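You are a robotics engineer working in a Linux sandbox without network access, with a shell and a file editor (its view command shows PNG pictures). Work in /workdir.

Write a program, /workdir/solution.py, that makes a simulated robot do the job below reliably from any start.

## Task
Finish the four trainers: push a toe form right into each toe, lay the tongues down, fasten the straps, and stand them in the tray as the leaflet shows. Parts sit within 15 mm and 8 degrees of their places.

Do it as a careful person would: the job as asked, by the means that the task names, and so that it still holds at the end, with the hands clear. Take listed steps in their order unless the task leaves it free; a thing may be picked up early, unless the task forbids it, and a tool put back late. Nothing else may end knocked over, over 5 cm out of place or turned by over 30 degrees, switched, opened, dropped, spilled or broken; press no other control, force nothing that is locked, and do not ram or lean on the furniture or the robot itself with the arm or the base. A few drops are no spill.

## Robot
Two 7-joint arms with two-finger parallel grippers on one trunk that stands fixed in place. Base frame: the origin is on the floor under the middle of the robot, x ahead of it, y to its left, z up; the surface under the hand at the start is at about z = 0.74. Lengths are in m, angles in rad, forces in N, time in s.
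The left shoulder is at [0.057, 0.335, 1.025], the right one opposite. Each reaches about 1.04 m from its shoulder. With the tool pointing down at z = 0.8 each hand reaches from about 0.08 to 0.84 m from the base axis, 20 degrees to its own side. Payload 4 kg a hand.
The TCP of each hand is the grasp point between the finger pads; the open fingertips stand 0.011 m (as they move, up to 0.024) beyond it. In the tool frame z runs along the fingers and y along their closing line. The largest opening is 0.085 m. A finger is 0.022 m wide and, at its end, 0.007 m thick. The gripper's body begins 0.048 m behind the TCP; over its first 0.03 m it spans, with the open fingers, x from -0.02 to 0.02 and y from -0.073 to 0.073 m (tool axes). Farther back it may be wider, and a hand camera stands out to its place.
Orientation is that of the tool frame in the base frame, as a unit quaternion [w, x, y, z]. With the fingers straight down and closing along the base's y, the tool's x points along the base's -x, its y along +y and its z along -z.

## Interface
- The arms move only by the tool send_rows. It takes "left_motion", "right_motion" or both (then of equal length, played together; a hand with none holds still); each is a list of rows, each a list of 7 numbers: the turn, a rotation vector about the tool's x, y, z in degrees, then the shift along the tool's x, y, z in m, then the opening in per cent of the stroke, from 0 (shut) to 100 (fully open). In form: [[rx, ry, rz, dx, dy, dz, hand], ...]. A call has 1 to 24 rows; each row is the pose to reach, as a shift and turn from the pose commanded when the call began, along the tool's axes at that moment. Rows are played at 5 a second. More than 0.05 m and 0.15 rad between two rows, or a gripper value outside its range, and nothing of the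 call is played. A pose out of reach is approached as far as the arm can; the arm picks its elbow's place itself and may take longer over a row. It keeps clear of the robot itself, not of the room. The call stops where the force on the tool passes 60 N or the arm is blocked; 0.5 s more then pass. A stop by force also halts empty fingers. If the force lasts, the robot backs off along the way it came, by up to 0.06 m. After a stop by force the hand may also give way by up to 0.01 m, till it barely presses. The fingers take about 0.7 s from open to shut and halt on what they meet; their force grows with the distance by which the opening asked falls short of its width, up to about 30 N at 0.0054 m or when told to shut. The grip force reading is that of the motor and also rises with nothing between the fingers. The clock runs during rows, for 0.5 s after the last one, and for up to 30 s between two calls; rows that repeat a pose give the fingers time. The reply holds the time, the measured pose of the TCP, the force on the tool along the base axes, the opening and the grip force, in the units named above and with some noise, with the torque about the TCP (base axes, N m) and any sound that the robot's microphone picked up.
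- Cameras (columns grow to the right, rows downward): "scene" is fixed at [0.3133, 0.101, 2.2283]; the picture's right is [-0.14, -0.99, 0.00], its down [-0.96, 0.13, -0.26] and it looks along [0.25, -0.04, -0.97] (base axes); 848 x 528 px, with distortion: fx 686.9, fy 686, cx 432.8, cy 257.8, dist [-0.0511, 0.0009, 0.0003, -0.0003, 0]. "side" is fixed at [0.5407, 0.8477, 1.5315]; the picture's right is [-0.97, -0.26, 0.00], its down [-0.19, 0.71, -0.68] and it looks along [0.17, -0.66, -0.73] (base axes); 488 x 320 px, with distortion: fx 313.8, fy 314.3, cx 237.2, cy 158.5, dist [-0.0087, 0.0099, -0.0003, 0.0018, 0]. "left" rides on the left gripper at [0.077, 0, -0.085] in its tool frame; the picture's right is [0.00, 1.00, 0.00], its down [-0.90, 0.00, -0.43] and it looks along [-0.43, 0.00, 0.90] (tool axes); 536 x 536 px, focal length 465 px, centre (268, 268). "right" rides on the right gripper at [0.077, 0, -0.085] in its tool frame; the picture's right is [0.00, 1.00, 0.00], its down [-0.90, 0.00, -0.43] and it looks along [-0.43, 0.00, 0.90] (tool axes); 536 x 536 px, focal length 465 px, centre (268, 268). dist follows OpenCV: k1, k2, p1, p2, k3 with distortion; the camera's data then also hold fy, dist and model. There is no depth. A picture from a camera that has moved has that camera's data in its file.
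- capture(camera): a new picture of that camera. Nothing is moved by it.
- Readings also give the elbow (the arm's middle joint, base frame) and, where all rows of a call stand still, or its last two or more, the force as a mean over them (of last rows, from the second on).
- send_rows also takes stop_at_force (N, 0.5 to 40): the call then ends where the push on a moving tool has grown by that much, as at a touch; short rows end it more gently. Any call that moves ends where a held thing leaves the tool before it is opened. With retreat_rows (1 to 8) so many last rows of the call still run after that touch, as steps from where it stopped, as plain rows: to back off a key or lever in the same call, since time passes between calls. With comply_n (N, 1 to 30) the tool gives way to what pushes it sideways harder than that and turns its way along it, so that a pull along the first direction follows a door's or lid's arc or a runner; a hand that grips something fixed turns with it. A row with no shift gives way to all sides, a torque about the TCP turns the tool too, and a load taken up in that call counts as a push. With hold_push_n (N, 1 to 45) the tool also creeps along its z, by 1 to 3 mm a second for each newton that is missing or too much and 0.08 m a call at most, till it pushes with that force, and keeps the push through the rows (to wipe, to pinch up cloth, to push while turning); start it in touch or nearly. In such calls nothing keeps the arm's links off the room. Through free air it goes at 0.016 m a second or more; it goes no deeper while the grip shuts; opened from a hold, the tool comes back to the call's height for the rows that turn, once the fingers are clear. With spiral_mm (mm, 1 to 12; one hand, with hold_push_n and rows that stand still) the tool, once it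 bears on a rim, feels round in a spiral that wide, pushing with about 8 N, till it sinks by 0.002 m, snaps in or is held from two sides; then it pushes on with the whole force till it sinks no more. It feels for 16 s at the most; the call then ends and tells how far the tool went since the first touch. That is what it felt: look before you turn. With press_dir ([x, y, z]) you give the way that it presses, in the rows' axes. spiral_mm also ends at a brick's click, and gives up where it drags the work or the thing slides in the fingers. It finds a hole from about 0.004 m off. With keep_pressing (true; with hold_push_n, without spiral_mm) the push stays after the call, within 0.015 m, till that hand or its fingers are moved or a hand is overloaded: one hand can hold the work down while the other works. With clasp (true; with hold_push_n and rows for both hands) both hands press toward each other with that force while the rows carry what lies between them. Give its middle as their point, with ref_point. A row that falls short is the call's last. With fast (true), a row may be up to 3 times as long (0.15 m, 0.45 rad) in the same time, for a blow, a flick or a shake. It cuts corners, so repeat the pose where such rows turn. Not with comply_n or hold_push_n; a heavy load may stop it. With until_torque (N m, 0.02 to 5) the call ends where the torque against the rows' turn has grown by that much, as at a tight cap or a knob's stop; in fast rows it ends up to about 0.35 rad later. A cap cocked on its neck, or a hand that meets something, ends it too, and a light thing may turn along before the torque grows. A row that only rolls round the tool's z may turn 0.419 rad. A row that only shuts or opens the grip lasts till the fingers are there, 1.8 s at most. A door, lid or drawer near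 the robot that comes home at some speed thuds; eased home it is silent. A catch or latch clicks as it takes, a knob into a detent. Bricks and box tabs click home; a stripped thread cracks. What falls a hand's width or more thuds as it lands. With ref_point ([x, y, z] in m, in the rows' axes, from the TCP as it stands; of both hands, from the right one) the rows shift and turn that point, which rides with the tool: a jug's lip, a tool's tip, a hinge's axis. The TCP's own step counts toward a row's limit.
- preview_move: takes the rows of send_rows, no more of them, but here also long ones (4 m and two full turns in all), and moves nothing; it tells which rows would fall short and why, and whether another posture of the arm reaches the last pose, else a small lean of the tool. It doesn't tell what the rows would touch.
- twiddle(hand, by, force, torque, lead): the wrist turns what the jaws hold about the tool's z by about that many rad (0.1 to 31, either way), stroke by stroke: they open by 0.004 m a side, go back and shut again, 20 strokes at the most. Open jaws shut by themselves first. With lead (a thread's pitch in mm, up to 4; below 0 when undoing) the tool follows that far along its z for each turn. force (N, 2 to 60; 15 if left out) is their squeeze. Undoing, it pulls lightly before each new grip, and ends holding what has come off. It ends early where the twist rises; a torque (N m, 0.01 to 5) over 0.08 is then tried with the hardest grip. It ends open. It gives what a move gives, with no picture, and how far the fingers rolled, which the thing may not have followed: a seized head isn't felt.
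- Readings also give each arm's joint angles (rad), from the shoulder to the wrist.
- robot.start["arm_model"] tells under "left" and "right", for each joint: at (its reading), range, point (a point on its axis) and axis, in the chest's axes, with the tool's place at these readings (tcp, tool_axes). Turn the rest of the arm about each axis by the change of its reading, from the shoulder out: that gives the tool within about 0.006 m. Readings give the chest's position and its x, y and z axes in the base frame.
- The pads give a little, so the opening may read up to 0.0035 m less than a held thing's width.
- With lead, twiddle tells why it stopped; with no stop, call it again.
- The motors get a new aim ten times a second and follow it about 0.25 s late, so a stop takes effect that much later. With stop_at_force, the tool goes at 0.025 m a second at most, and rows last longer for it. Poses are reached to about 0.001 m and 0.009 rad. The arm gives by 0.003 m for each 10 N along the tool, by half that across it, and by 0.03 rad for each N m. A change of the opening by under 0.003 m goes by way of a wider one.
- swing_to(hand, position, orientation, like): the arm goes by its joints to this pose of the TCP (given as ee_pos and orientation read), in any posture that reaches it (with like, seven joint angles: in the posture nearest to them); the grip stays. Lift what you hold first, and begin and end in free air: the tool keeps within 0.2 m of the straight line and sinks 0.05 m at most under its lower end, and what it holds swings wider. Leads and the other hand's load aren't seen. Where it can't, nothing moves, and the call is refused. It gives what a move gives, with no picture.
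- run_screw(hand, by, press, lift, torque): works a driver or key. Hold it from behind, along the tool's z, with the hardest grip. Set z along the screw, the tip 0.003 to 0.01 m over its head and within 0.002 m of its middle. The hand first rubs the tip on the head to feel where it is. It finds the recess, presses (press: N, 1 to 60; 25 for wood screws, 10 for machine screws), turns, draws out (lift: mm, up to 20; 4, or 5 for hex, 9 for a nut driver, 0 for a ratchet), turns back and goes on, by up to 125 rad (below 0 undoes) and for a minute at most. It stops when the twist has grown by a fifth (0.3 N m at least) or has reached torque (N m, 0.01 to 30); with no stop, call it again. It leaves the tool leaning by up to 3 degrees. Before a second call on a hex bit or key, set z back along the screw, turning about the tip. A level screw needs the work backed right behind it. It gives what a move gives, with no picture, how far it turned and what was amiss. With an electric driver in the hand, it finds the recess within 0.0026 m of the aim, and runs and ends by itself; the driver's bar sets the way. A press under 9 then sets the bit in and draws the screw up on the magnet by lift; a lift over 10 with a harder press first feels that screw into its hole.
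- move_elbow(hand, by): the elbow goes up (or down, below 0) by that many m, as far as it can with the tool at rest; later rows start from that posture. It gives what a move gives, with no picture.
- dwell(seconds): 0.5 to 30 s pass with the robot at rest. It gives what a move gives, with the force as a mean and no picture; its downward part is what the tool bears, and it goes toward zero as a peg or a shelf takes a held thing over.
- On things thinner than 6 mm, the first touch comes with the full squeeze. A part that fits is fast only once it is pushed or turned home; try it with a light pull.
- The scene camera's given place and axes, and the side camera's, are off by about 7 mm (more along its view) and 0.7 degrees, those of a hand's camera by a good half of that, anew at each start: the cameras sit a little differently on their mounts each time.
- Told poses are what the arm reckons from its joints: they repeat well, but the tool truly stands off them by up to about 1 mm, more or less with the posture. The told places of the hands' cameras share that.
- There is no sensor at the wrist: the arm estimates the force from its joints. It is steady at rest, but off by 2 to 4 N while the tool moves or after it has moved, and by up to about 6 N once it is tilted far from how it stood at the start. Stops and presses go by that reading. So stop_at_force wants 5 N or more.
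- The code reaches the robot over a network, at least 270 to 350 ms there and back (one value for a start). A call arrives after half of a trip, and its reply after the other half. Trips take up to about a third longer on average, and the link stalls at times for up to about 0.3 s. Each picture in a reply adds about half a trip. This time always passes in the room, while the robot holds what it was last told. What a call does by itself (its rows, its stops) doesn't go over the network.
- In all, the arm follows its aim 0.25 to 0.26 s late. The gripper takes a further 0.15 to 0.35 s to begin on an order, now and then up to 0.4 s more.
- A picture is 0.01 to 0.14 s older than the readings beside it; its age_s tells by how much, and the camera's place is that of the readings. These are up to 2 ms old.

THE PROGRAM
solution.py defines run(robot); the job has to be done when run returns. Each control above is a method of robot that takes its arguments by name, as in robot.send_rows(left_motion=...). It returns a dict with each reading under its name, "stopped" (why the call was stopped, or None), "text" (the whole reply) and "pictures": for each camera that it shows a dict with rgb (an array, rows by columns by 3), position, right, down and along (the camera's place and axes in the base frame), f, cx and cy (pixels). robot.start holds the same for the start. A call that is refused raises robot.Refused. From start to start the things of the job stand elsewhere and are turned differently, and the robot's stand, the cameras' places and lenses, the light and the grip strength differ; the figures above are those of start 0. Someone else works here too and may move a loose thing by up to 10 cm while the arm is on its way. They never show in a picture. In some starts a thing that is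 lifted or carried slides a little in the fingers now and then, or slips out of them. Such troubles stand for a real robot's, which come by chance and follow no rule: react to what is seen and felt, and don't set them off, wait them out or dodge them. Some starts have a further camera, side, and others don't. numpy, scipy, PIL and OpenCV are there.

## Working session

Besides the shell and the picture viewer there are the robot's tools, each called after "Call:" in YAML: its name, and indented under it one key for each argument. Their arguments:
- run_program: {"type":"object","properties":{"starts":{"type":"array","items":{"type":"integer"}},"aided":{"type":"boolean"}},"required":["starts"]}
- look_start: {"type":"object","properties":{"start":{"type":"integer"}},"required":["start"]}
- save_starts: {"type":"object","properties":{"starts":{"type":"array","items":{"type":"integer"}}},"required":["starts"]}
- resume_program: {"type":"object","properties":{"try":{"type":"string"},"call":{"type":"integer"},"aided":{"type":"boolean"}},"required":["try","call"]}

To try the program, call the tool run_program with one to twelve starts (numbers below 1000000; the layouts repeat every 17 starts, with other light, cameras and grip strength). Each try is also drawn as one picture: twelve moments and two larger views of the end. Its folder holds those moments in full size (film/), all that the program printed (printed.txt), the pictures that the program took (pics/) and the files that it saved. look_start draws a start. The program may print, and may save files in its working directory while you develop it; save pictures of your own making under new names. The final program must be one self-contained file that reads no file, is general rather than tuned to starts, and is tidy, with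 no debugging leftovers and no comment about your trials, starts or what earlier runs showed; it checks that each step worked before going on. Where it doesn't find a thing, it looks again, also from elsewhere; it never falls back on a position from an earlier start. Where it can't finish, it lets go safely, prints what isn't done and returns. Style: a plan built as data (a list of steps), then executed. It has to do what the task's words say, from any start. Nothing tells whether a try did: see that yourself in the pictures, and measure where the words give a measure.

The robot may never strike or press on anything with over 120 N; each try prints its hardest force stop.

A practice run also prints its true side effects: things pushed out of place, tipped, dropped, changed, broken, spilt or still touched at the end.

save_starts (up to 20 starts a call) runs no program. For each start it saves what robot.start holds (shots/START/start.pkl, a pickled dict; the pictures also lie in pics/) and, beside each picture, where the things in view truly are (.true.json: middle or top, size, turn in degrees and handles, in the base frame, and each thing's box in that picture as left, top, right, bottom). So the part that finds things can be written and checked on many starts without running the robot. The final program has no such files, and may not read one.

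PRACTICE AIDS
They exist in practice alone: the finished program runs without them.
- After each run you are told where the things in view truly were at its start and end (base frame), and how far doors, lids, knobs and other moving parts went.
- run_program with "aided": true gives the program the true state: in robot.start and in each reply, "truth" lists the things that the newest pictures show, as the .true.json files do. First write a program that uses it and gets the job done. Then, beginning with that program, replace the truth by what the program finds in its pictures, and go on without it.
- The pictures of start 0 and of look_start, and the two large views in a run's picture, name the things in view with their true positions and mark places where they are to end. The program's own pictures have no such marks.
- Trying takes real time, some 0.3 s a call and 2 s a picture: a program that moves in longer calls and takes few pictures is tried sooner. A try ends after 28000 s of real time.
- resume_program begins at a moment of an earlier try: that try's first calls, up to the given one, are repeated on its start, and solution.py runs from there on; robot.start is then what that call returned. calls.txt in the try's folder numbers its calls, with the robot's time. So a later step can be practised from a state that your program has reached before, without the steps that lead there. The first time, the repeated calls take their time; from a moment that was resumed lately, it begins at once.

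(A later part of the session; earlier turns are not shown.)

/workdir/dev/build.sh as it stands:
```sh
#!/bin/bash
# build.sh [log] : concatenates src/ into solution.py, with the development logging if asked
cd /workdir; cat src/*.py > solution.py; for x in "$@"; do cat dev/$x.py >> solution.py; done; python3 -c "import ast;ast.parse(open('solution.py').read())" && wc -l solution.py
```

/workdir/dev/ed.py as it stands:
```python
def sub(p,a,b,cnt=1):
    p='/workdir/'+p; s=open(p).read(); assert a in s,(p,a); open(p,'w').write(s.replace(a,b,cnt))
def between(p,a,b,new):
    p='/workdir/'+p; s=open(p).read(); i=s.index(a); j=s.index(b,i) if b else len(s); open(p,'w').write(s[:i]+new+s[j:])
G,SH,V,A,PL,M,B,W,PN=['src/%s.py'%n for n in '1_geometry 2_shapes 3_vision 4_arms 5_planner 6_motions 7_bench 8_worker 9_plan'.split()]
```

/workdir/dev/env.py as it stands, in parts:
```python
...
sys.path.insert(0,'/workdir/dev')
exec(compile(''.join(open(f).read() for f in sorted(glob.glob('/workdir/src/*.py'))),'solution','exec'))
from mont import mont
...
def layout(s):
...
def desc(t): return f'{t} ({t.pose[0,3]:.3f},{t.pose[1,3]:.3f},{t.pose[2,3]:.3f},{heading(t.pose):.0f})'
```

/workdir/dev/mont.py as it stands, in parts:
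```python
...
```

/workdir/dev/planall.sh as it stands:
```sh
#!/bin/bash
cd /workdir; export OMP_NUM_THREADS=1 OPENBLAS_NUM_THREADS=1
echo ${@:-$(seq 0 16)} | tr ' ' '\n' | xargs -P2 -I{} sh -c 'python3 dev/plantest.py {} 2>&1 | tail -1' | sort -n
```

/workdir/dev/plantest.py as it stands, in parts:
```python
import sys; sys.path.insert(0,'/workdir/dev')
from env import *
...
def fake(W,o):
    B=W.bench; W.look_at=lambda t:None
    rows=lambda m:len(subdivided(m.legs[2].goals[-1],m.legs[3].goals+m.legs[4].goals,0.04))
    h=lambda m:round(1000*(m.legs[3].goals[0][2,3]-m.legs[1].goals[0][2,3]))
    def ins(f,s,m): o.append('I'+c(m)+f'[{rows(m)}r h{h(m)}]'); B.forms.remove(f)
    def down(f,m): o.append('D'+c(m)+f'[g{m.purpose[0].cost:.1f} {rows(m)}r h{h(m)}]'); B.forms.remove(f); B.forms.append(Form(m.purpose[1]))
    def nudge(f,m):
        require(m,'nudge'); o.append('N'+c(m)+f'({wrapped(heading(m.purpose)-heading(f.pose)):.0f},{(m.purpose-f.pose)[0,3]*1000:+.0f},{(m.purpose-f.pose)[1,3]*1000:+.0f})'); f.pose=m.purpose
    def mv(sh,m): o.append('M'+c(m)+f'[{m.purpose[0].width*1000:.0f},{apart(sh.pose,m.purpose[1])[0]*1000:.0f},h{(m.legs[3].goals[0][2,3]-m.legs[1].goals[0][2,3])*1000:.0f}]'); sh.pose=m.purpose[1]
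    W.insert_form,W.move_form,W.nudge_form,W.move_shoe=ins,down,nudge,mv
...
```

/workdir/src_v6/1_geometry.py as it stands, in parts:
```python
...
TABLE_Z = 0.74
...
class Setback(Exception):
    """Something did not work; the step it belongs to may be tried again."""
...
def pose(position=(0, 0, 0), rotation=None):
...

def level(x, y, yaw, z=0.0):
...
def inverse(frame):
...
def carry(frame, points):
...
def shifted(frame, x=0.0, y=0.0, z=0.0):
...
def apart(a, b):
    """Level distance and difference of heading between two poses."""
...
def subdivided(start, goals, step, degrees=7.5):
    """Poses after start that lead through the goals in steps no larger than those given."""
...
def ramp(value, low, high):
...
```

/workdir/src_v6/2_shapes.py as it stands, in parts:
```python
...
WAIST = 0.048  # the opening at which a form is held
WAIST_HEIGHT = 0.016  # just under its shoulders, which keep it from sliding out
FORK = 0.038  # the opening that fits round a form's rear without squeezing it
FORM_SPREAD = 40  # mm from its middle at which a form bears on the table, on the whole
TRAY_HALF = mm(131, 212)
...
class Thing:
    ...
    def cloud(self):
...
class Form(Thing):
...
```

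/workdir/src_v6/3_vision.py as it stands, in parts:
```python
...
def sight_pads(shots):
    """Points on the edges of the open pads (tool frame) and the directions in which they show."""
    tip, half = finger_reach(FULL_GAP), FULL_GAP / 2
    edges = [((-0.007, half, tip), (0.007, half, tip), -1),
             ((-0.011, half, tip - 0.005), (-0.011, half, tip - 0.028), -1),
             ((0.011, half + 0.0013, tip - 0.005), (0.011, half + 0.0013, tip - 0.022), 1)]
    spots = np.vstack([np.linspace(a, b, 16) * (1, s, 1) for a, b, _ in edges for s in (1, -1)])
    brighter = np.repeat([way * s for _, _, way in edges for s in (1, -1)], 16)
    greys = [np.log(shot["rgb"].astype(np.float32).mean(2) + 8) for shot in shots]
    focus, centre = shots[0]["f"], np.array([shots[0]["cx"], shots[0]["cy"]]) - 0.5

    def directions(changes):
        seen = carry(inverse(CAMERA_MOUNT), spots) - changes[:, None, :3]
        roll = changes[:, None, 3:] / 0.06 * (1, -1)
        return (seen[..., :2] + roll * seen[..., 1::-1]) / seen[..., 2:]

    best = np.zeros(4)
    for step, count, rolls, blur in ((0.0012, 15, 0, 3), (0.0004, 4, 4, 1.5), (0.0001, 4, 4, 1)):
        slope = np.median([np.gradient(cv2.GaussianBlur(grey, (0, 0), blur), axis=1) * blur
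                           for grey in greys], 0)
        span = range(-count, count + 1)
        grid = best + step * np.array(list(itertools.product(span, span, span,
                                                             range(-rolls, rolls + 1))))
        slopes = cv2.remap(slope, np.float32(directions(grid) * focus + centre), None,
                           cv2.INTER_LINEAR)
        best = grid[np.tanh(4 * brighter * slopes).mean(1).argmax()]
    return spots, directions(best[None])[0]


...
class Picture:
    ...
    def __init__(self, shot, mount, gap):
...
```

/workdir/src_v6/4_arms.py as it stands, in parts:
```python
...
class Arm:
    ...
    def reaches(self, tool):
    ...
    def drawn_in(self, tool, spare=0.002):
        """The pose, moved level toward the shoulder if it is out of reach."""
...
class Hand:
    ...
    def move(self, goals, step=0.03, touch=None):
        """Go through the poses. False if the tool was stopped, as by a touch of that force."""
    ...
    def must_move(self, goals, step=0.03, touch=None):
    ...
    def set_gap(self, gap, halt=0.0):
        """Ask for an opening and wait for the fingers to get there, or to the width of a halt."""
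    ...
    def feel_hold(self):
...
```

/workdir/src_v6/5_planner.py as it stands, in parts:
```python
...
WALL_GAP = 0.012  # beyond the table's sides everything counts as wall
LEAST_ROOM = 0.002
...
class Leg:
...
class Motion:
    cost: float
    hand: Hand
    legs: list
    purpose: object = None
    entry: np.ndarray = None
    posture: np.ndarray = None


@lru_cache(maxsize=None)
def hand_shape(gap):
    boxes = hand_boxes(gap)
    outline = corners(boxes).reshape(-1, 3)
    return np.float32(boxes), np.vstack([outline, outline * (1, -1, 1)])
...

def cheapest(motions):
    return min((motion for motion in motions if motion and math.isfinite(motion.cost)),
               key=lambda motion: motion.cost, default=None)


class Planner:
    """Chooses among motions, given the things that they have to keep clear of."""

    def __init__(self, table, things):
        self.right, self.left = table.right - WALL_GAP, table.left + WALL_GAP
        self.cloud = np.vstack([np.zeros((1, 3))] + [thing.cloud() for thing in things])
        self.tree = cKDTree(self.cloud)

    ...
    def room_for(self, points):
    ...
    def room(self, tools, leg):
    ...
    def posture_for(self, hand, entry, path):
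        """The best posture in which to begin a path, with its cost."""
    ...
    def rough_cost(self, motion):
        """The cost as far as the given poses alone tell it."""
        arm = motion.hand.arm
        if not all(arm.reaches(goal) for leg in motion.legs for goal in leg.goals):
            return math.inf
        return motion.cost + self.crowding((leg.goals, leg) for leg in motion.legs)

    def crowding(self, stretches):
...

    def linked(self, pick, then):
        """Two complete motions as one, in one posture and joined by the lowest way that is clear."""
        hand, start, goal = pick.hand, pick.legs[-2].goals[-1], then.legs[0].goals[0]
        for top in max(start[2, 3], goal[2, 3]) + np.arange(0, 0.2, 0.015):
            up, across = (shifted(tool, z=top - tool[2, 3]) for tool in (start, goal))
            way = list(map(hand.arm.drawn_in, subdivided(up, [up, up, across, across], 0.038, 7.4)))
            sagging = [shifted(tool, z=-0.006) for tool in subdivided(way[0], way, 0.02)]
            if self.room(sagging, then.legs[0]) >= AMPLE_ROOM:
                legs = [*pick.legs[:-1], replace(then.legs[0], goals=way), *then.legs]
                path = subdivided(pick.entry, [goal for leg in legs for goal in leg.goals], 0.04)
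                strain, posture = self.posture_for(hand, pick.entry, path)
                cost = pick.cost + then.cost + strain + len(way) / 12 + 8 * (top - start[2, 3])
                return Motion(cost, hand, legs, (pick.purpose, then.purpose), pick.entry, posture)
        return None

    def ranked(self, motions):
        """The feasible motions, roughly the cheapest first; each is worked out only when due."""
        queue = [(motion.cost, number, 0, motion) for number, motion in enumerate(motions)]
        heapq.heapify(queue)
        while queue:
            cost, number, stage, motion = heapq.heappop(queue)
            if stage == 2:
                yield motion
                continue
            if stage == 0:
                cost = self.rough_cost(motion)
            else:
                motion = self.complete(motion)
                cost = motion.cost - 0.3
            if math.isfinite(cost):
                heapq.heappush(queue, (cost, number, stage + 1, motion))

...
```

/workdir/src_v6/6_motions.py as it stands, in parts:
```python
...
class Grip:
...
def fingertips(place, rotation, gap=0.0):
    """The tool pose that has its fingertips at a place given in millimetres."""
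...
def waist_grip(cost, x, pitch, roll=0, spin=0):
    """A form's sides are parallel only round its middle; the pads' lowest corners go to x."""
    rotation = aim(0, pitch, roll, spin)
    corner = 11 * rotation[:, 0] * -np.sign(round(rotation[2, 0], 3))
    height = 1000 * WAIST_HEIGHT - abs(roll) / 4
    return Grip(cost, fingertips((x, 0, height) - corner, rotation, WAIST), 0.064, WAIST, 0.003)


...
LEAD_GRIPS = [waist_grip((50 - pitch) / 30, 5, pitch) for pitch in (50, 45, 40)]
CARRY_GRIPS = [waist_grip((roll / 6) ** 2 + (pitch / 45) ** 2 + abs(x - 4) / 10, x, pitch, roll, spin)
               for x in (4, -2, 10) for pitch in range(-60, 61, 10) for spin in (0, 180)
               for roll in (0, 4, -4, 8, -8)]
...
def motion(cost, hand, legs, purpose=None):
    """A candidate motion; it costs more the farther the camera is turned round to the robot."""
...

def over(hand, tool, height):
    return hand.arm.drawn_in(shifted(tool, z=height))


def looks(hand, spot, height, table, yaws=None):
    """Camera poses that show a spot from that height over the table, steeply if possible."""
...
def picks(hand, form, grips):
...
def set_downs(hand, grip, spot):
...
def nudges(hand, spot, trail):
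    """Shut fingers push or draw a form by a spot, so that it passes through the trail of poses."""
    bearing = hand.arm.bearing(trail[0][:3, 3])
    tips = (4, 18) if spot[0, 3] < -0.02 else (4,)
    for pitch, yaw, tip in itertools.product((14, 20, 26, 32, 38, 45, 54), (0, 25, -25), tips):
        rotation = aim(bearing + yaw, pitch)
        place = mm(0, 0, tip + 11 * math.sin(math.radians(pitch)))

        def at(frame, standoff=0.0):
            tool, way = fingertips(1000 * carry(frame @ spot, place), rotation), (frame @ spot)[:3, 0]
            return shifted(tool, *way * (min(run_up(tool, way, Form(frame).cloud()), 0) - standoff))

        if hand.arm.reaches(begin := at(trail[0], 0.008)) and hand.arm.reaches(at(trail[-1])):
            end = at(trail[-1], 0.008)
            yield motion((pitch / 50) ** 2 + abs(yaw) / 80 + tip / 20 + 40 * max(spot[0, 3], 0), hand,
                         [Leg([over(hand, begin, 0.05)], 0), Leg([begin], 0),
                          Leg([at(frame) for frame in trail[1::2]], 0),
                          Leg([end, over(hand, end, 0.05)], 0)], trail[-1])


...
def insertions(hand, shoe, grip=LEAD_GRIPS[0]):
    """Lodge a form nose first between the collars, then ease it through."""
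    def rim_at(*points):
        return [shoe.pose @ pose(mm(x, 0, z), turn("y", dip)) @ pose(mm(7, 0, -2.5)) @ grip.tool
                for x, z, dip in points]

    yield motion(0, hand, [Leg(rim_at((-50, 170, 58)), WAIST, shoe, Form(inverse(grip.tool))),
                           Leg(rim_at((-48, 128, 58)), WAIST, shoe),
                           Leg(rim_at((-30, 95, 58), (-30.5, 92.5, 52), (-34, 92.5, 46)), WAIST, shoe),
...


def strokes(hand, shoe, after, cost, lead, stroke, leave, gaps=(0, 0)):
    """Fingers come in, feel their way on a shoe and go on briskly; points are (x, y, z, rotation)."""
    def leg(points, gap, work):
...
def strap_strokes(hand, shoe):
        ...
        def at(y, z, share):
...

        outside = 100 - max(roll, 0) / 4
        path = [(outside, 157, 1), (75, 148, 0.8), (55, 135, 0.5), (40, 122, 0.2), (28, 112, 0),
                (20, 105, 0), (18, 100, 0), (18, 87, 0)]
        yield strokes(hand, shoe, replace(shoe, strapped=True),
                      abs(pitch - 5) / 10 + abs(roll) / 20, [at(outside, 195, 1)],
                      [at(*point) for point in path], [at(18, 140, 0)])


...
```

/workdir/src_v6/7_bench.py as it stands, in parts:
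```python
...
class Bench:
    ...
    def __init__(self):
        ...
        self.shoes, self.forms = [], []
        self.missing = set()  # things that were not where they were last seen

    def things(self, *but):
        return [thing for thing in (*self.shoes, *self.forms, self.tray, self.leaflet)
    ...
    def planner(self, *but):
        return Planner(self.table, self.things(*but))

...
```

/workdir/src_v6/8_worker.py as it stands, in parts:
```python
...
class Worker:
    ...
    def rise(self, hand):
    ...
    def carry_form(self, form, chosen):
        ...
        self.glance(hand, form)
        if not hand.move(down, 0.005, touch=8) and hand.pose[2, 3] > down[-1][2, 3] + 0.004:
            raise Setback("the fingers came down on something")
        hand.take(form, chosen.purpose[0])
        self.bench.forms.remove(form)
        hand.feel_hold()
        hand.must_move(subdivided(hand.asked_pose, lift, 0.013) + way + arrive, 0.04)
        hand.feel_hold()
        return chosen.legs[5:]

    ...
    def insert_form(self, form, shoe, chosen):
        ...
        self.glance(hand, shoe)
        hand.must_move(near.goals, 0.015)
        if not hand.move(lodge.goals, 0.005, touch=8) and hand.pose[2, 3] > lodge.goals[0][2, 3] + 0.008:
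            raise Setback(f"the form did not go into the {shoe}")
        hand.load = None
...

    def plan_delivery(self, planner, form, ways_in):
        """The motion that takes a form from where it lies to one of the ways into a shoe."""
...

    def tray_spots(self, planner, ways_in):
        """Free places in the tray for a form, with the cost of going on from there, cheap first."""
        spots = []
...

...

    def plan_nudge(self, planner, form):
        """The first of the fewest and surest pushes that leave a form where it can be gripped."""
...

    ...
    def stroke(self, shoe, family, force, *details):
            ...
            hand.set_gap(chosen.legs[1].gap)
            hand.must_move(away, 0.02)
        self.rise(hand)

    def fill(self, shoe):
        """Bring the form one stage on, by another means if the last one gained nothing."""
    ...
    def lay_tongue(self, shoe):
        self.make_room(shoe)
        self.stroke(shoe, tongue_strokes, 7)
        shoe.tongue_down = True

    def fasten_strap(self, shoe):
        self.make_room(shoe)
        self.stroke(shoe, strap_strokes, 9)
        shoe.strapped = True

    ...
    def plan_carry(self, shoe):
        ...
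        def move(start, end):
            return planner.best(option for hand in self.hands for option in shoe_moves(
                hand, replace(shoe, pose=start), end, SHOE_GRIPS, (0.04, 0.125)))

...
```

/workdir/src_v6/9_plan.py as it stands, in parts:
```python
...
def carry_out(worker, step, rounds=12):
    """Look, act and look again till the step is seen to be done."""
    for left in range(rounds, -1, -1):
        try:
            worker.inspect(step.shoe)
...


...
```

View /workdir/v/show.png

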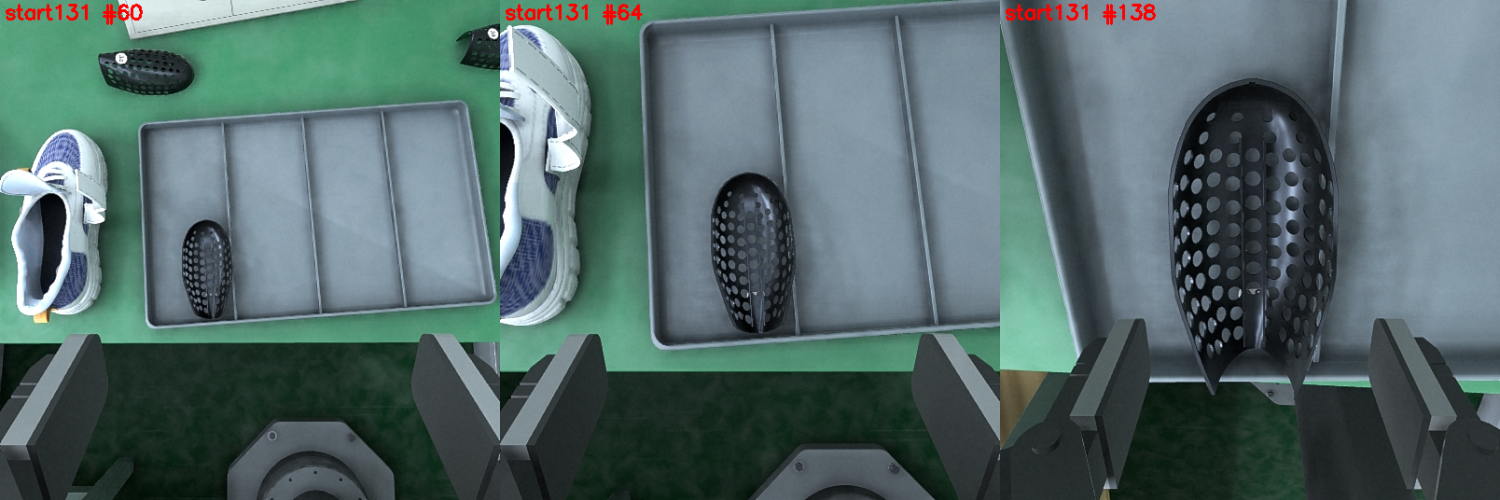

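```bash
cd /workdir && cat > /tmp/e1.py <<'E'
import sys; sys.path.insert(0,'/workdir/dev')
from ed import *
# memory of sight_pads
sub(V,'''        slopes = cv2.remap(slope, np.float32(directions(grid) * focus + centre), None,
                           cv2.INTER_LINEAR)
        best = grid[np.tanh(4 * brighter * slopes).mean(1).argmax()]
''','''        slopes = (cv2.remap(slope, np.float32(directions(part) * focus + centre), None,
                            cv2.INTER_LINEAR) for part in np.array_split(grid, 30))
        best = grid[np.hstack([np.tanh(4 * brighter * part).mean(1) for part in slopes]).argmax()]
''')
sub(SH,'FORM_SPREAD = 40','FORM_SPREAD = 47')
sub(M,'''(pitch / 50) ** 2 + abs(yaw) / 80 + tip / 20 + 40 * max(spot[0, 3], 0), hand,''','''(pitch / 40) ** 4 + abs(yaw) / 80 + tip / 20 + 120 * max(spot[0, 3], 0), hand,''')
sub(M,'''    height = 1000 * WAIST_HEIGHT - abs(roll) / 4
    return Grip(cost, fingertips((x, 0, height) - corner, rotation, WAIST), 0.064, WAIST, 0.003)
''','''    lower = 0.00045 * abs(roll)
    tool = fingertips((x, 0, 1000 * (WAIST_HEIGHT - lower)) - corner, rotation, WAIST)
    return Grip(cost, tool, 0.064, WAIST + lower / 2, 0.003 + lower / 2)
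''')
sub(M,'''        outside = 100 - max(roll, 0) / 4
        path = [(outside, 157, 1), (75, 148, 0.8), (55, 135, 0.5), (40, 122, 0.2), (28, 112, 0),
                (20, 105, 0), (18, 100, 0), (18, 87, 0)]
        yield strokes(hand, shoe, replace(shoe, strapped=True),
                      abs(pitch - 5) / 10 + abs(roll) / 20, [at(outside, 195, 1)],
''','''        lean = max(roll, 0)
        path = [(100 - lean / 4, 157 + lean / 3, 1), (75 - lean / 4, 148 + lean / 4, 0.8),
                (55, 135, 0.5), (40, 122, 0.2), (28, 112, 0), (20, 105, 0), (18, 100, 0), (18, 87, 0)]
        yield strokes(hand, shoe, replace(shoe, strapped=True),
                      abs(pitch - 5) / 10 + (roll / 20) ** 2, [at(path[0][0], 195, 1)],
''')
sub(M,'''    yield motion(0, hand, [Leg(rim_at((-50, 170, 58)), WAIST, shoe, Form(inverse(grip.tool))),
''','''    load = Form(inverse(grip.tool))
    yield motion(0, hand, [Leg(rim_at((-69, 130, 0), (-50, 152, 58)), WAIST, shoe, load),
''')
# planner
sub(PL,'''    def __init__(self, table, things):
        self.right, self.left = table.right - WALL_GAP, table.left + WALL_GAP
''','''    def __init__(self, table, things, fruitless):
        self.front, self.right, self.left = table.front, table.right - WALL_GAP, table.left + WALL_GAP
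        self.fruitless = fruitless
''')
sub(PL,'''        arm = motion.hand.arm
        if not all(arm.reaches(goal) for leg in motion.legs for goal in leg.goals):
            return math.inf
''','''        arm = motion.hand.arm
        if (not all(arm.reaches(goal) for leg in motion.legs for goal in leg.goals)
                or any(map(motion.resembles, self.fruitless))):
            return math.inf
''')
sub(PL,'''    posture: np.ndarray = None

''','''    posture: np.ndarray = None

    def resembles(self, other):
        difference = np.abs(self.legs[0].goals[0] - other.legs[0].goals[0])
        return difference[:3, :3].max() < 0.1 and difference[:3, 3].max() < 0.012

''')
between(PL,'    def linked(self, pick, then):','    def ranked(self, motions):','''    def least_rise(self, hand, tool, leg):
        """By how much a pose has to be lifted to be well clear of the things on the table."""
        def room_at(rise):
            return self.room([shifted(over(hand, tool, rise), z=-0.006)], leg)

        enough = room_at(0.25)
        return next((rise for rise in np.arange(0, 0.25, 0.016) if room_at(rise) >= enough), 0.25)

    def low_ways(self, hand, start, goal, leg):
        """Ways, straight and bowed, that go no higher than the things under them demand."""
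        line = [start, *subdivided(start, [shifted(goal, z=start[2, 3] - goal[2, 3])], 0.03, 7.4)]
        shares = np.linspace(0, 1, len(line))
        for bow in (0, 0.05, 0.11, -0.04):
            track = [shifted(tool, 4 * bow * share * (1 - share)) for tool, share in zip(line, shares)]
            rises = [self.least_rise(hand, tool, leg) for tool in track[1:-1]]
            rises = np.r_[0, rises, goal[2, 3] - start[2, 3]]
            behind, ahead = np.maximum.accumulate(rises), np.maximum.accumulate(rises[::-1])[::-1]
            rises = np.minimum(np.r_[behind[1:], behind[-1]], np.r_[ahead[0], ahead[:-1]])
            way = subdivided(start, [*map(partial(over, hand), track, rises), goal], 0.04)
            if self.room(subdivided(way[0], way, 0.02), leg) >= LEAST_ROOM:
                yield way

    def peril(self, way, load):
        """What a fall on the way would cost: more from higher up and nearer the table's edge."""
        x, _, z = (np.array(way) @ load.pose)[:, :3, 3].T
        return float(((z - TABLE_Z) * (1.5 + 3 * ramp(x - self.front, 0.25, 0.05))).sum())

    def linked(self, pick, then):
        """Two complete motions as one, in one posture and joined by the least perilous way."""
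        hand, arrival = pick.hand, then.legs[0]
        ways = self.low_ways(hand, pick.legs[-2].goals[-1], arrival.goals[0], arrival)
        for way in sorted(ways, key=partial(self.peril, load=arrival.load)):
            legs = [*pick.legs[:-1], replace(arrival, goals=way), *then.legs]
            path = subdivided(pick.entry, [goal for leg in legs for goal in leg.goals], 0.04)
            strain, posture = self.posture_for(hand, pick.entry, path)
            if math.isfinite(strain):
                cost = pick.cost + then.cost + strain + self.peril(way, arrival.load)
                return Motion(cost, hand, legs, (pick.purpose, then.purpose), pick.entry, posture)
        return None

''')
sub(M,'''def over(hand, tool, height):
    return hand.arm.drawn_in(shifted(tool, z=height))


''','')
sub(PL,'''def cheapest(motions):''','''def over(hand, tool, height):
    return hand.arm.drawn_in(shifted(tool, z=height))


def cheapest(motions):''')
sub(B,'''        self.missing = set()  # things that were not where they were last seen
''','''        self.missing = set()  # things that were not where they were last seen
        self.fruitless = []  # motions that did not do their work in the present step
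''')
sub(B,'Planner(self.table, self.things(*but))','Planner(self.table, self.things(*but), self.fruitless)')
sub(PN,'''    for left in range(rounds, -1, -1):
''','''    worker.bench.fruitless.clear()
    for left in range(rounds, -1, -1):
''')
# worker
sub(W,'''        if not hand.move(down, 0.005, touch=8) and hand.pose[2, 3] > down[-1][2, 3] + 0.004:
            raise Setback("the fingers came down on something")
        hand.take''','''        deeper = shifted(down[-1], z=-0.002 * min(len(self.bench.fruitless), 3))
        self.bench.fruitless.append(chosen)
        if not hand.move([deeper], 0.005, touch=8) and hand.pose[2, 3] > down[-1][2, 3] + 0.004:
            raise Setback("the fingers came down on something")
        hand.take''')
sub(W,'''        hand.feel_hold()
        return chosen.legs[5:]''','''        hand.feel_hold()
        self.bench.fruitless.clear()
        return chosen.legs[5:]''')
sub(W,'''lift, 0.013) + way + arrive, 0.04)''','''lift, 0.013) + way + arrive, 0.041)''')
sub(W,'''        hand.must_move(near.goals, 0.015)
''','''        hand.must_move(near.goals, 0.015)
        hand.set_gap(hand.asked_gap - 0.0035, WAIST)
''')
between(W,'    def tray_spots(self, planner, ways_in):','    def plan_nudge(','''    def tray_spots(self, planner, way_in):
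        """Free places in the tray for a form, with the rough cost of going on from there."""
        hand, spots = way_in.hand, []
        for bay, x, yaw in itertools.product(range(4), (-0.055, 0, 0.055), range(0, 360, 15)):
            form = Form(self.bench.tray.bay(bay) @ level(x, 0, yaw))
            if planner.room_for(form.cloud()) > 0.006:
                pick = planner.best(picks(hand, form, [way_in.purpose]))
                cost = 14 * math.dist(hand.arm.shoulder, form.pose[:3, 3])
                if pick:
                    cost = pick.cost + np.dot(apart(pick.entry, way_in.entry), (8, 0.02)) - 8 * x
                spots.append((cost, bool(pick), form))
        return sorted(spots, key=lambda spot: spot[0])

    def plan_staging(self, planner, form, ways_in):
        """The motion that sets a form down in the tray, turned for a grip from behind."""
        def with_spots(pick):
            for onward, final, there in spots:
                if down := planner.best(set_downs(pick.hand, pick.purpose, there.pose)):
                    yield pick, replace(down, cost=down.cost + pick.purpose.cost + onward), final and there

        grips = list(itertools.islice(planner.ranked(
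            option for hand in self.hands for option in picks(hand, form, CARRY_GRIPS)), 12))
        spots = self.tray_spots(planner, ways_in[0]) if grips else []
        pairs = sorted((pair for pick in grips for pair in itertools.islice(with_spots(pick), 4)),
                       key=lambda pair: pair[0].cost + pair[1].cost)
        moves = (planner.linked(pick, down) for pick, down, there in pairs
                 if not there or self.plan_delivery(planner, there, ways_in[:1]))
        return cheapest(itertools.islice(filter(None, moves), 6))

''')
sub(W,'''        self.stroke(shoe, tongue_strokes, 7)
''','''        self.bench.fruitless.append(self.stroke(shoe, tongue_strokes, 7))
''')
sub(W,'''        self.stroke(shoe, strap_strokes, 9)
''','''        self.bench.fruitless.append(self.stroke(shoe, strap_strokes, 9))
''')
sub(W,'''            hand.must_move(away, 0.02)
        self.rise(hand)
''','''            hand.must_move(away, 0.02)
        self.rise(hand)
        return chosen
''')
sub(W,'SHOE_GRIPS, (0.04, 0.125)))','SHOE_GRIPS, (0.04, 0.125, 0.19)))')
E
python3 /tmp/e1.py && dev/build.sh log && sed -i 's/h=lambda m:round(1000\*(m.legs\[3\].goals\[0\]\[2,3\]-m.legs\[1\].goals\[0\]\[2,3\]))/h=lambda m:round(1000*(max(g[2,3] for g in m.legs[3].goals)-m.legs[1].goals[0][2,3]))/' dev/plantest.py && time dev/planall.sh
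```

```text
2111 solution.py
0 Dl9.1[g0.2 26r h57] Il8.0[23r h137] | Ml0.1[73,25,h8] Il5.7[28r h169] | Nr0.4(-15,-22,+5) Nr1.0(54,+39,+33) Dr16.2[g0.8 25r h185] Dl6.2[g0.0 26r h41] Ir7.0[26r h201] | Mr0.2[73,50,h8] Nr0.3(0,-29,+9) Dr4.6[g0.2 13r h57] Ir6.9[29r h169] | 31s
AttributeError: 'NoneType' object has no attribute 'purpose'
1 Ml0.2[73,43,h8] Dl7.8[g1.2 16r h73] Il9.0[32r h201] | Ml0.1[73,49,h8] Nl0.7(30,-26,-13) Dl5.5[g0.8 15r h57] Il7.7[24r h201] | Ir6.4[29r h169] | Nr0.6(-18,-17,+5) Nr0.8(0,+9,+29) Nr7.4(-15,+17,-15) Dr6.2[g0.8 12r h57] Ir17.0[31r h201] | 35s
2 Dl5.7[g0.4 20r h73] Il7.5[31r h169] | Ml0.1[73,15,h8] Nl1.0(-42,+34,-21) Dl14.5[g0.4 21r h185] Dl6.9[g0.0 26r h41] Il6.9[24r h201] | Mr0.1[73,15,h8] Ir5.7[28r h169] | Mr0.3[73,45,h8] Nr3.6(-31,+53,-24) Dr11.3[g1.2 17r h121] Ir8.0[31r h169] | 41s
3 Ml0.1[73,15,h8] Dl15.6[g1.2 23r h137] Dl7.5[g0.0 28r h89] Il8.4[29r h201] | Ml0.1[73,15,h8] Nl0.5(30,-24,-17) Il6.3[28r h169] | Dr13.8[g2.0 26r h169] Ir4.9[21r h123] | Mr0.1[73,36,h8] Nr0.5(-18,-17,+6) Dr5.2[g0.4 13r h57] Ir7.9[28r h201] | 30s
4 Ml0.2[73,20,h8] Dl8.9[g1.7 19r h57] Il6.9[30r h169] | Ml0.1[73,15,h8] Nl2.1(-30,+26,-13) Dl18.3[g3.2 19r h89] Dl6.1[g0.0 24r h41] Il7.0[25r h201] | Nr0.8(-30,-26,+14) Dr4.5[g0.4 15r h57] Ir7.7[28r h201] | Mr0.2[73,20,h8] Nr1.4(0,-15,+26) Dr20.0[g2.2 24r h201] Dl8.1[g0.0 22r h41] Ir7.2[25r h123] | 35s
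5 Il5.8[30r h153] | Nl0.6(18,-17,-6) Nl0.4(0,-28,-10) Dl5.3[g0.9 13r h57] Il6.6[25r h201] | Mr0.1[73,0,h8] Nr0.4(-30,-26,+14) Dr4.1[g0.4 12r h57] Ir7.2[26r h201] | Mr0.2[73,45,h8] Nr3.6(-22,-27,+32) Dr13.0[g2.0 23r h137] Ir7.5[25r h123] | 21s
7 Ml0.1[73,20,h8] Il6.8[28r h169] | Ml0.1[73,20,h8] Nl2.1(-54,+42,-29) Dl14.8[g0.8 20r h121] Dl6.5[g0.0 24r h41] Il5.2[18r h123] | Mr0.1[73,20,h8] Ir5.1[29r h153] | Mr0.1[73,15,h8] Nr0.7(18,+13,+12) Dr16.9[g1.2 23r h153] Dl7.9[g0.0 24r h41] Ir8.3[26r h123] | 25s
8 Dl12.6[g0.4 22r h73] Dl6.9[g0.0 22r h41] Il7.3[28r h169] | Ml0.1[73,36,h8] Nl3.2(46,-63,-23) Nl1.7(0,+19,-23) Nl0.4(18,-9,-15) Nl0.5(0,+26,-16) Il6.3[29r h169] | Mr0.1[73,30,h8] Ir6.3[27r h169] | Mr0.2[73,15,h8] Nr1.3(-18,-17,+6) Nr6.8(0,-24,-66) Dr9.0[g1.2 17r h121] Ir11.7[25r h201] | 61s
9 Dl11.1[g0.4 25r h73] Il7.8[34r h201] | Ml0.1[73,15,h8] Nl0.3(30,-27,-10) Il5.5[24r h153] | Mr0.1[73,0,h8] Nr0.4(54,+39,+33) Dr15.5[g0.8 21r h153] Dr7.5[g0.0 26r h41] Ir5.5[21r h137] | Mr0.1[73,15,h8] Nr0.7(42,+36,+18) Dr16.7[g0.8 23r h201] Dr8.8[g0.0 26r h41] Ir8.9[30r h185] | 35s
10 Ml0.3[73,49,h8] Dl16.9[g0.8 22r h201] Dl11.7[g0.2 22r h41] Il6.9[31r h169] | Ml0.1[73,30,h8] Nl3.4(42,-34,-21) Dl6.7[g0.4 11r h57] Il7.4[26r h201] | Mr0.1[73,0,h8] Dr15.8[g0.8 22r h137] Dl7.0[g0.0 20r h41] Ir5.3[21r h123] | Nr0.6(-30,-27,+10) Dr9.9[g2.0 15r h89] Ir12.5[24r h123] | 48s
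11 Dl8.3[g1.8 14r h57] Il7.6[31r h169] | Ml0.1[73,20,h8] Nl0.7(42,-35,-20) Dl5.0[g0.8 19r h57] Il6.4[24r h185] | Mr0.1[73,0,h8] Nr0.4(42,+29,+27) Dr13.1[g0.4 18r h105] Dr5.2[g0.0 24r h41] Ir7.6[28r h201] | Mr0.1[73,20,h8] Nr0.6(30,-27,-11) Ir5.8[26r h169] | 31s
12 Dl9.8[g0.4 25r h89] Il8.7[26r h123] | Ml0.1[73,36,h8] Nl0.5(30,-27,-11) Il6.9[26r h169] | Nr0.6(42,-33,-23) Dr3.8[g0.4 12r h57] Ir6.9[23r h201] | Mr4.2[8,78,h0] Nr3.3(-54,+38,-34) Dr12.1[g2.0 24r h57] Ir7.1[25r h123] | 23s
13 Dl16.1[g0.4 22r h201] Dl8.8[g0.0 26r h41] Il9.0[27r h137] | Ml0.1[73,20,h8] Nl1.0(-42,+35,-21) Dl16.6[g1.2 21r h169] Dl10.3[g0.2 4r h25] Dl10.3[g0.2 4r h25] Dl10.3[g0.2 4r h25] Dl10.3[g0.2 4r h25] Dl10.3[g0.2 4r h25] Dl10.3[g0.2 4r h25] Dl10.3[g0.2 4r h25] Dl10.3[g0.2 4r h25] FAIL got no toe form into the hand['form (0.978,-0.208,0.740,-178)', 'form (0.879,-0.364,0.740,-115)', 'form (0.670,0.236,0.745,-165)'] Mr0.9[73,15,h8] Dl10.6[g0.2 26r h41] Ir6.4[26r h137] | Dr14.3[g0.8 20r h89] Dl8.3[g0.0 22r h41] Ir7.5[25r h123] | 49s
14 Dl12.2[g2.4 17r h57] Il6.8[30r h169] | Ml0.1[73,45,h8] Nl1.8(30,+9,+28) Dl14.2[g0.8 26r h137] Dl6.5[g0.0 24r h41] Il7.0[27r h201] | Mr0.1[73,15,h8] Nr0.4(-18,-16,+6) Ir6.7[24r h169] | Mr0.4[73,45,h8] Nr2.9(54,+46,+22) Dr16.1[g0.8 25r h185] Dl9.2[g0.2 24r h41] Ir7.7[25r h123] | 35s
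15 Dl9.3[g0.4 23r h57] Il7.5[28r h123] | Ml0.1[73,0,h8] Dl15.7[g0.8 25r h201] Dl7.9[g0.0 26r h41] Il5.9[21r h123] | Ir5.0[28r h169] | Mr0.1[73,63,h8] Ir5.9[28r h169] | 23s
16 Ml0.1[73,25,h8] Dl14.9[g4.2 21r h121] Il7.4[27r h153] | Nl0.5(-42,+31,-25) Dl13.7[g0.8 18r h121] Dl7.8[g0.0 26r h73] Il7.5[26r h201] | Mr0.1[73,20,h8] Nr1.1(-30,-21,+20) Dr4.7[g0.8 13r h57] Ir7.3[26r h201] | Mr0.4[73,30,h8] Nr7.5(-46,-6,+67) Dr15.8[g0.8 24r h153] Dr7.0[g0.0 20r h41] Ir9.2[25r h137] | 32s
real	4m53.375s
user	9m31.762s
sys	0m1.375s
```

```bash
cd /workdir && cat > /tmp/e2.py <<'E'
import sys; sys.path.insert(0,'/workdir/dev')
from ed import *
sub(M,'''    load = Form(inverse(grip.tool))
    yield motion(0, hand, [Leg(rim_at((-69, 130, 0), (-50, 152, 58)), WAIST, shoe, load),
''','''    yield motion(0, hand, [Leg(rim_at((-50, 165, 58)), WAIST, shoe, Form(inverse(grip.tool))),
''')
between(PL,'    def least_rise(','    def peril(','''    def least_rise(self, hand, tool, leg):
        """By how much a pose has to be lifted to be well clear of the table and the things on it."""
        def room_at(rise):
            return self.room([shifted(over(hand, tool, rise), z=-0.006)], leg)

        least = max(0, TABLE_Z + 0.025 - carry(tool, leg.load.cloud())[:, 2].min())
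        enough = room_at(0.25)
        return next((rise for rise in np.arange(least, 0.25, 0.016) if room_at(rise) >= enough), 0.25)

    def low_ways(self, hand, start, goal, leg):
        """Ways, straight and bowed, that go no higher than the things under them demand."""
        line = [start, *subdivided(start, [shifted(goal, z=start[2, 3] - goal[2, 3])], 0.03, 7.4)]
        shares = np.linspace(0, 1, len(line))
        for bow in (0, 0.05, 0.11):
            track = [shifted(tool, 4 * bow * share * (1 - share)) for tool, share in zip(line, shares)]
            rises = [self.least_rise(hand, tool, leg) for tool in track[1:-1]]
            rises = np.r_[0, rises, goal[2, 3] - start[2, 3]]
            behind, ahead = np.maximum.accumulate(rises), np.maximum.accumulate(rises[::-1])[::-1]
            rises = np.minimum(np.r_[behind[1:], behind[-1]], np.r_[ahead[0], ahead[:-1]])
            way = subdivided(start, [*map(partial(over, hand), track, rises), goal], 0.04)
            if self.room(subdivided(way[0], way, 0.02), leg) >= LEAST_ROOM:
                yield way

''')
sub(W,'cost = 14 * math.dist(hand.arm.shoulder, form.pose[:3, 3])','cost = 8 + 14 * math.dist(hand.arm.shoulder, form.pose[:3, 3])')
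E
python3 /tmp/e2.py && time dev/planall.sh 0 3 4 9 13 15; mkdir -p /tmp/old && cp -r src /tmp/old/src_new && sed 's#/workdir/src/#/workdir/src_v6/#' dev/env.py > /tmp/old/env.py && sed "s#/workdir/dev'#/tmp/old'#" dev/plantest.py > /tmp/old/plantest.py && (export OMP_NUM_THREADS=1; echo 0 3 4 9 13 15 | tr ' ' '\n' | xargs -P2 -I{} sh -c 'python3 /tmp/old/plantest.py {} 2>&1 | tail -1' | sort -n)
```

```text
0 Dl9.1[g0.2 26r h57] Il8.9[17r h191] | Il6.1[16r h201] | Nr0.4(-15,-22,+5) Nr1.0(54,+39,+33) Dr24.2[g0.8 25r h185] Dl5.8[g0.0 24r h41] Ir6.3[15r h196] | Nr0.3(0,-29,+9) Dr4.8[g0.2 11r h57] Ir7.2[19r h183] | 23s
3 Dl23.6[g1.2 23r h137] Dl7.4[g0.0 28r h89] Il7.4[19r h178] | Nl0.5(30,-24,-17) Il5.4[18r h203] | Dr9.8[g2.0 19r h73] Ir6.8[15r h213] | Nr0.5(-18,-17,+6) Ir6.5[19r h186] | 12s
4 Ml0.2[73,20,h8] Dl9.1[g1.7 19r h57] Il6.6[22r h138] | Nl2.1(-30,+26,-13) Dl27.2[g2.6 21r h153] Dl8.7[g0.4 26r h73] Il6.4[15r h198] | Nr0.8(-30,-26,+14) Dr4.4[g0.4 15r h57] Ir6.4[18r h182] | Nr1.4(0,-15,+26) Dr28.1[g2.2 23r h201] Dr18.7[g0.2 4r h25] Dr18.7[g0.2 4r h25] Dr18.7[g0.2 4r h25] Dr18.7[g0.2 4r h25] Dr18.7[g0.2 4r h25] Dr18.7[g0.2 4r h25] Dr18.7[g0.2 4r h25] Dr18.7[g0.2 4r h25] FAIL got no toe form into the hand['form (0.640,-0.078,0.745,166)'] 90s
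9 Dl11.3[g0.4 25r h73] Il8.1[25r h175] | Nl0.3(30,-27,-10) Il7.4[18r h201] | Nr0.4(54,+39,+33) Dr23.4[g0.8 21r h153] Dr7.5[g0.0 26r h41] Ir6.3[18r h182] | Nr0.7(42,+36,+18) Dr25.2[g0.8 24r h201] Dr9.1[g0.0 27r h137] Ir6.6[21r h182] | 20s
13 Dl24.1[g0.4 22r h201] Dl9.4[g0.0 29r h121] Il8.9[22r h182] | Nl2.7(-42,+35,-21) Dl24.7[g1.2 18r h185] Dl8.2[g0.0 29r h121] Il8.3[16r h214] | Dr23.3[g0.8 19r h153] Dr6.8[g0.0 22r h41] Ir8.4[19r h198] | Nr3.4(-22,-31,+28) Dr12.7[g1.8 21r h153] Ir8.9[21r h182] | 22s
15 Dl9.3[g0.4 23r h57] Il8.5[20r h145] | Dl23.9[g0.8 26r h201] Dl8.0[g0.0 26r h41] Il6.2[14r h166] | Ir5.3[15r h203] | Mr0.1[73,30,h8] Ir5.9[17r h203] | 17s
0 Dl4.9[g0.6 22r h45] Il5.2[26r h218] | Il3.0[18r h191] | Nr0.4(-21,-14,+5) Dr3.3[g1.0 11r h45] Ir3.3[20r h233] | Nr0.6(50,+27,+21) Dr13.9[g0.8 23r h195] Dl0.9[g0.0 25r h70] Ir3.1[20r h218] | 32s
3 Dl14.8[g1.2 24r h195] Dl1.5[g0.0 29r h85] Il3.1[19r h188] | Nl0.5(36,-20,-15) Il2.8[19r h193] | Dr5.5[g1.2 26r h180] Ir3.4[20r h233] | Nr0.7(-21,-14,+5) Ir3.9[22r h191] | 26s
4 Ml0.2[73,20,h8] Dl4.0[g1.7 21r h105] Il4.0[24r h218] | Nl1.1(36,-23,-10) Dl4.7[g1.0 18r h90] Il4.0[20r h233] | Nr1.4(-36,-22,+13) Dr0.1[g0.4 13r h75] Ir3.7[20r h233] | Nr1.2(0,-15,+26) Dr17.0[g2.2 23r h195] Dr4.1[g0.0 25r h100] Ir5.1[19r h218] | 47s
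9 Dl13.2[g0.8 24r h195] Dl1.9[g0.0 23r h70] Il4.1[22r h203] | Nl0.4(36,-23,-10) Il4.4[20r h191] | Nr0.5(50,+27,+21) Dl13.4[g1.2 13r h45] Dl0.5[g0.0 21r h40] Ir3.2[20r h233] | Nr0.8(36,+23,+10) Dr13.9[g0.4 25r h195] Dl1.0[g0.0 23r h40] Ir3.1[22r h203] | 48s
13 Dl13.3[g0.4 22r h195] Dl3.1[g0.4 27r h40] Il4.6[23r h218] | Nl2.7(-50,+28,-20) Dl13.6[g0.8 17r h120] Dl3.4[g0.0 27r h40] Il4.5[19r h233] | Dr14.4[g0.8 21r h195] Dl2.3[g0.0 23r h55] Ir4.0[20r h233] | Nr0.6(50,-34,-5) Ir6.0[21r h191] | 37s
15 Dl3.4[g0.4 24r h60] Il2.9[19r h143] | Dl13.3[g0.8 25r h195] Dl1.9[g0.0 27r h55] Il3.2[20r h233] | Ir2.8[18r h193] | Mr0.1[73,30,h8] Ir2.8[19r h208] | 24s
real	1m43.363s
user	3m6.446s
sys	0m0.556s
```

```bash
cd /workdir && cat > /tmp/e3.py <<'E'
import sys; sys.path.insert(0,'/workdir/dev')
from ed import *
between(W,'    def tray_spots(','    def plan_nudge(','''    def tray_spots(self, planner, form, way_in):
        """(rough cost, whether it can go on from there, form at a free place in the tray)."""
        def stretch(thing):
            return max(math.dist(way_in.hand.arm.shoulder, thing.pose[:3, 3]), 0.68)

        spots = []
        for bay, x, yaw in itertools.product(range(4), (-0.055, 0, 0.055), range(0, 360, 15)):
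            there = Form(self.bench.tray.bay(bay) @ level(x, 0, yaw))
            if planner.room_for(there.cloud()) < 0.006:
                continue
            cost = np.dot(apart(form.pose, there.pose), (8, 0.01)) - 8 * x
            if pick := planner.best(picks(way_in.hand, there, [way_in.purpose])):
                onward = pick.cost + np.dot(apart(pick.entry, way_in.entry), (8, 0.02))
                spots.append((cost + onward, True, there))
            elif stretch(there) < stretch(form) - 0.02:
                spots.append((cost + 18 * stretch(there), False, there))
        return sorted(spots, key=lambda spot: spot[0])

    def plan_staging(self, planner, form, ways_in):
        """The motion that sets a form down in the tray, turned for a grip from behind."""
        def with_spots(pick):
            for cost, final, there in spots:
                if down := planner.best(set_downs(pick.hand, pick.purpose, there.pose)):
                    yield pick, replace(down, cost=down.cost + pick.purpose.cost + cost), final and there

        grips = list(itertools.islice(planner.ranked(
            option for hand in self.hands for option in picks(hand, form, CARRY_GRIPS)), 12))
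        spots = self.tray_spots(planner, form, ways_in[0]) if grips else []
        pairs = sorted((pair for pick in grips for pair in itertools.islice(with_spots(pick), 4)),
                       key=lambda pair: pair[0].cost + pair[1].cost)
        moves = (planner.linked(pick, down) for pick, down, there in pairs
                 if not there or self.plan_delivery(planner, there, ways_in[:1]))
        return cheapest(itertools.islice(filter(None, moves), 8))

''')
E
python3 /tmp/e3.py && time dev/planall.sh 0 3 9 13 15 7; cat > /tmp/dbg.py <<'E'
import sys; sys.path.insert(0,'/workdir/dev')
from env import *
s=4; R,shoes,forms,tray,table=layout(s); W=Worker(R); B=W.bench; B.table,B.shoes,B.forms,B.tray=table,shoes,[],tray
sh=min(shoes,key=lambda s:s.pose[1,3]); print(desc(sh))
ways=[W.best(insertions,sh,g) for g in LEAD_GRIPS]; print([w and w.cost for w in ways])
f=Form(level(0.640,-0.078,166,0.745)); P=B.planner()
for c,final,there in W.tray_spots(P,f,ways[0])[:6]:
    pick=P.best(picks(ways[0].hand,there,[ways[0].purpose])); 
    if not pick: print('nonfinal'); continue
    a=ways[0].legs[0]
    ws=list(P.low_ways(pick.hand,pick.legs[-2].goals[-1],a.goals[0],a))
    print(round(c,1),final,desc(there),len(ws),bool(P.linked(pick,ways[0])))
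    if ws: print(np.array(ws[0])[:,:3,3].T)
E
python3 /tmp/dbg.py
```

```text
0 Dl13.2[g0.2 26r h57] Il8.9[17r h191] | Il6.1[16r h201] | Nr0.4(-15,-22,+5) Nr1.0(54,+39,+33) Dr19.5[g0.8 19r h89] Dl10.6[g0.4 20r h41] Ir6.7[17r h198] | Nr0.3(0,-29,+9) Dr6.6[g0.2 9r h57] Ir7.6[21r h180] | 22s
3 Dl20.1[g1.2 18r h73] Dl9.0[g0.0 26r h41] Il7.8[17r h182] | Nl0.5(30,-24,-17) Il5.4[18r h203] | Dr14.4[g2.0 19r h73] Ir6.8[15r h213] | Nr0.5(-18,-17,+6) Ir6.5[19r h186] | 14s
7 Il7.1[18r h203] | Nl2.9(-42,+35,-20) Dl19.4[g1.2 17r h57] Dl8.2[g0.0 20r h41] Il8.7[19r h198] | Ir7.4[17r h203] | Nr0.7(18,+13,+12) Dr22.4[g0.8 25r h185] Dl9.5[g0.0 22r h57] Ir9.1[16r h214] | 17s
9 Dl17.2[g0.9 25r h121] Il6.4[21r h150] | Nl0.3(30,-27,-10) Il7.4[18r h201] | Nr0.4(54,+39,+33) Dr18.6[g0.8 11r h57] Dl6.0[g0.0 20r h41] Ir6.4[14r h195] | Nr0.7(42,+36,+18) Dr24.7[g0.8 24r h201] Dr11.7[g0.0 24r h137] Ir7.3[22r h182] | 22s
13 Dl22.4[g0.4 22r h201] Dl12.0[g0.0 29r h121] Il8.9[22r h182] | Nl2.7(-42,+35,-21) Dl20.6[g1.2 16r h121] Dr14.9[g0.4 6r h41] Dl11.3[g0.5 29r h105] Il7.5[15r h213] | Dr21.6[g0.8 22r h137] Dl9.5[g0.0 22r h41] Ir8.4[20r h198] | Nr3.4(-22,-31,+28) Dr17.0[g1.8 21r h153] Ir8.9[21r h182] | 25s
15 Dl14.7[g0.4 23r h57] Il8.5[20r h145] | Dl22.0[g0.8 24r h185] Dr10.2[g0.2 20r h41] Il7.7[21r h214] | Ir5.3[15r h203] | Mr0.1[73,30,h8] Ir5.9[17r h203] | 16s
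green left trainer (0.719,-0.328,0.740,2)
[np.float64(0.9312229293501884), None, None]
4.4 True form (0.640,-0.078,0.745,31) 3 False
[[ 0.636  0.638  0.639  0.64   0.642  0.643  0.65   0.658  0.665  0.668  0.672  0.679  0.686  0.69   0.693  0.701  0.701]
 [-0.08  -0.086 -0.091 -0.097 -0.102 -0.108 -0.135 -0.163 -0.191 -0.204 -0.218 -0.246 -0.273 -0.287 -0.301 -0.329 -0.329]
 [ 0.826  0.859  0.892  0.925  0.959  0.992  0.997  0.997  0.997  0.98   0.962  0.962  0.962  0.942  0.921  0.921  0.921]]
4.7 True form (0.640,-0.078,0.745,1) 3 False
[[ 0.636  0.637  0.639  0.641  0.643  0.65   0.657  0.664  0.668  0.672  0.679  0.686  0.69   0.693  0.701  0.701]
 [-0.078 -0.085 -0.092 -0.099 -0.106 -0.134 -0.162 -0.189 -0.203 -0.217 -0.245 -0.273 -0.287 -0.301 -0.329 -0.329]
 [ 0.842  0.879  0.917  0.954  0.992  0.997  0.997  0.997  0.979  0.961  0.961  0.961  0.947  0.933  0.933  0.921]]
4.7 True form (0.640,-0.078,0.745,16) 3 False
[[ 0.636  0.637  0.639  0.641  0.643  0.65   0.657  0.665  0.668  0.672  0.679  0.686  0.69   0.693  0.701  0.701]
 [-0.079 -0.086 -0.093 -0.1   -0.107 -0.135 -0.162 -0.19  -0.204 -0.218 -0.245 -0.273 -0.287 -0.301 -0.329 -0.329]
 [ 0.842  0.879  0.917  0.954  0.992  0.997  0.997  0.997  0.979  0.961  0.961  0.961  0.941  0.921  0.921  0.921]]
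4.9 True form (0.640,-0.078,0.745,-14) 2 False
[[ 0.636  0.637  0.639  0.641  0.643  0.65   0.657  0.665  0.668  0.672  0.679  0.686  0.69   0.693  0.701  0.701]
 [-0.077 -0.084 -0.091 -0.098 -0.105 -0.133 -0.161 -0.189 -0.203 -0.217 -0.245 -0.273 -0.287 -0.301 -0.329 -0.329]
 [ 0.842  0.879  0.917  0.954  0.992  0.997  0.997  0.997  0.979  0.961  0.961  0.961  0.941  0.921  0.921  0.921]]
5.1 True form (0.695,-0.077,0.745,-14) 3 False
[[ 0.691  0.691  0.691  0.691  0.691  0.692  0.693  0.694  0.695  0.696  0.697  0.698  0.7    0.701  0.701]
 [-0.076 -0.076 -0.076 -0.076 -0.076 -0.104 -0.132 -0.16  -0.188 -0.216 -0.244 -0.272 -0.301 -0.329 -0.329]
 [ 0.844  0.879  0.915  0.95   0.986  0.986  0.986  0.981  0.981  0.974  0.974  0.961  0.948  0.921  0.921]]
5.1 True form (0.695,-0.077,0.745,-29) 3 False
[[ 0.691  0.691  0.691  0.691  0.691  0.692  0.693  0.694  0.695  0.696  0.697  0.699  0.7    0.701  0.701]
 [-0.075 -0.075 -0.075 -0.075 -0.075 -0.103 -0.131 -0.16  -0.188 -0.216 -0.244 -0.272 -0.3   -0.329 -0.329]
 [ 0.844  0.879  0.915  0.95   0.986  0.986  0.986  0.981  0.981  0.974  0.974  0.962  0.948  0.921  0.921]]
real	1m5.700s
user	1m57.931s
sys	0m0.490s
```

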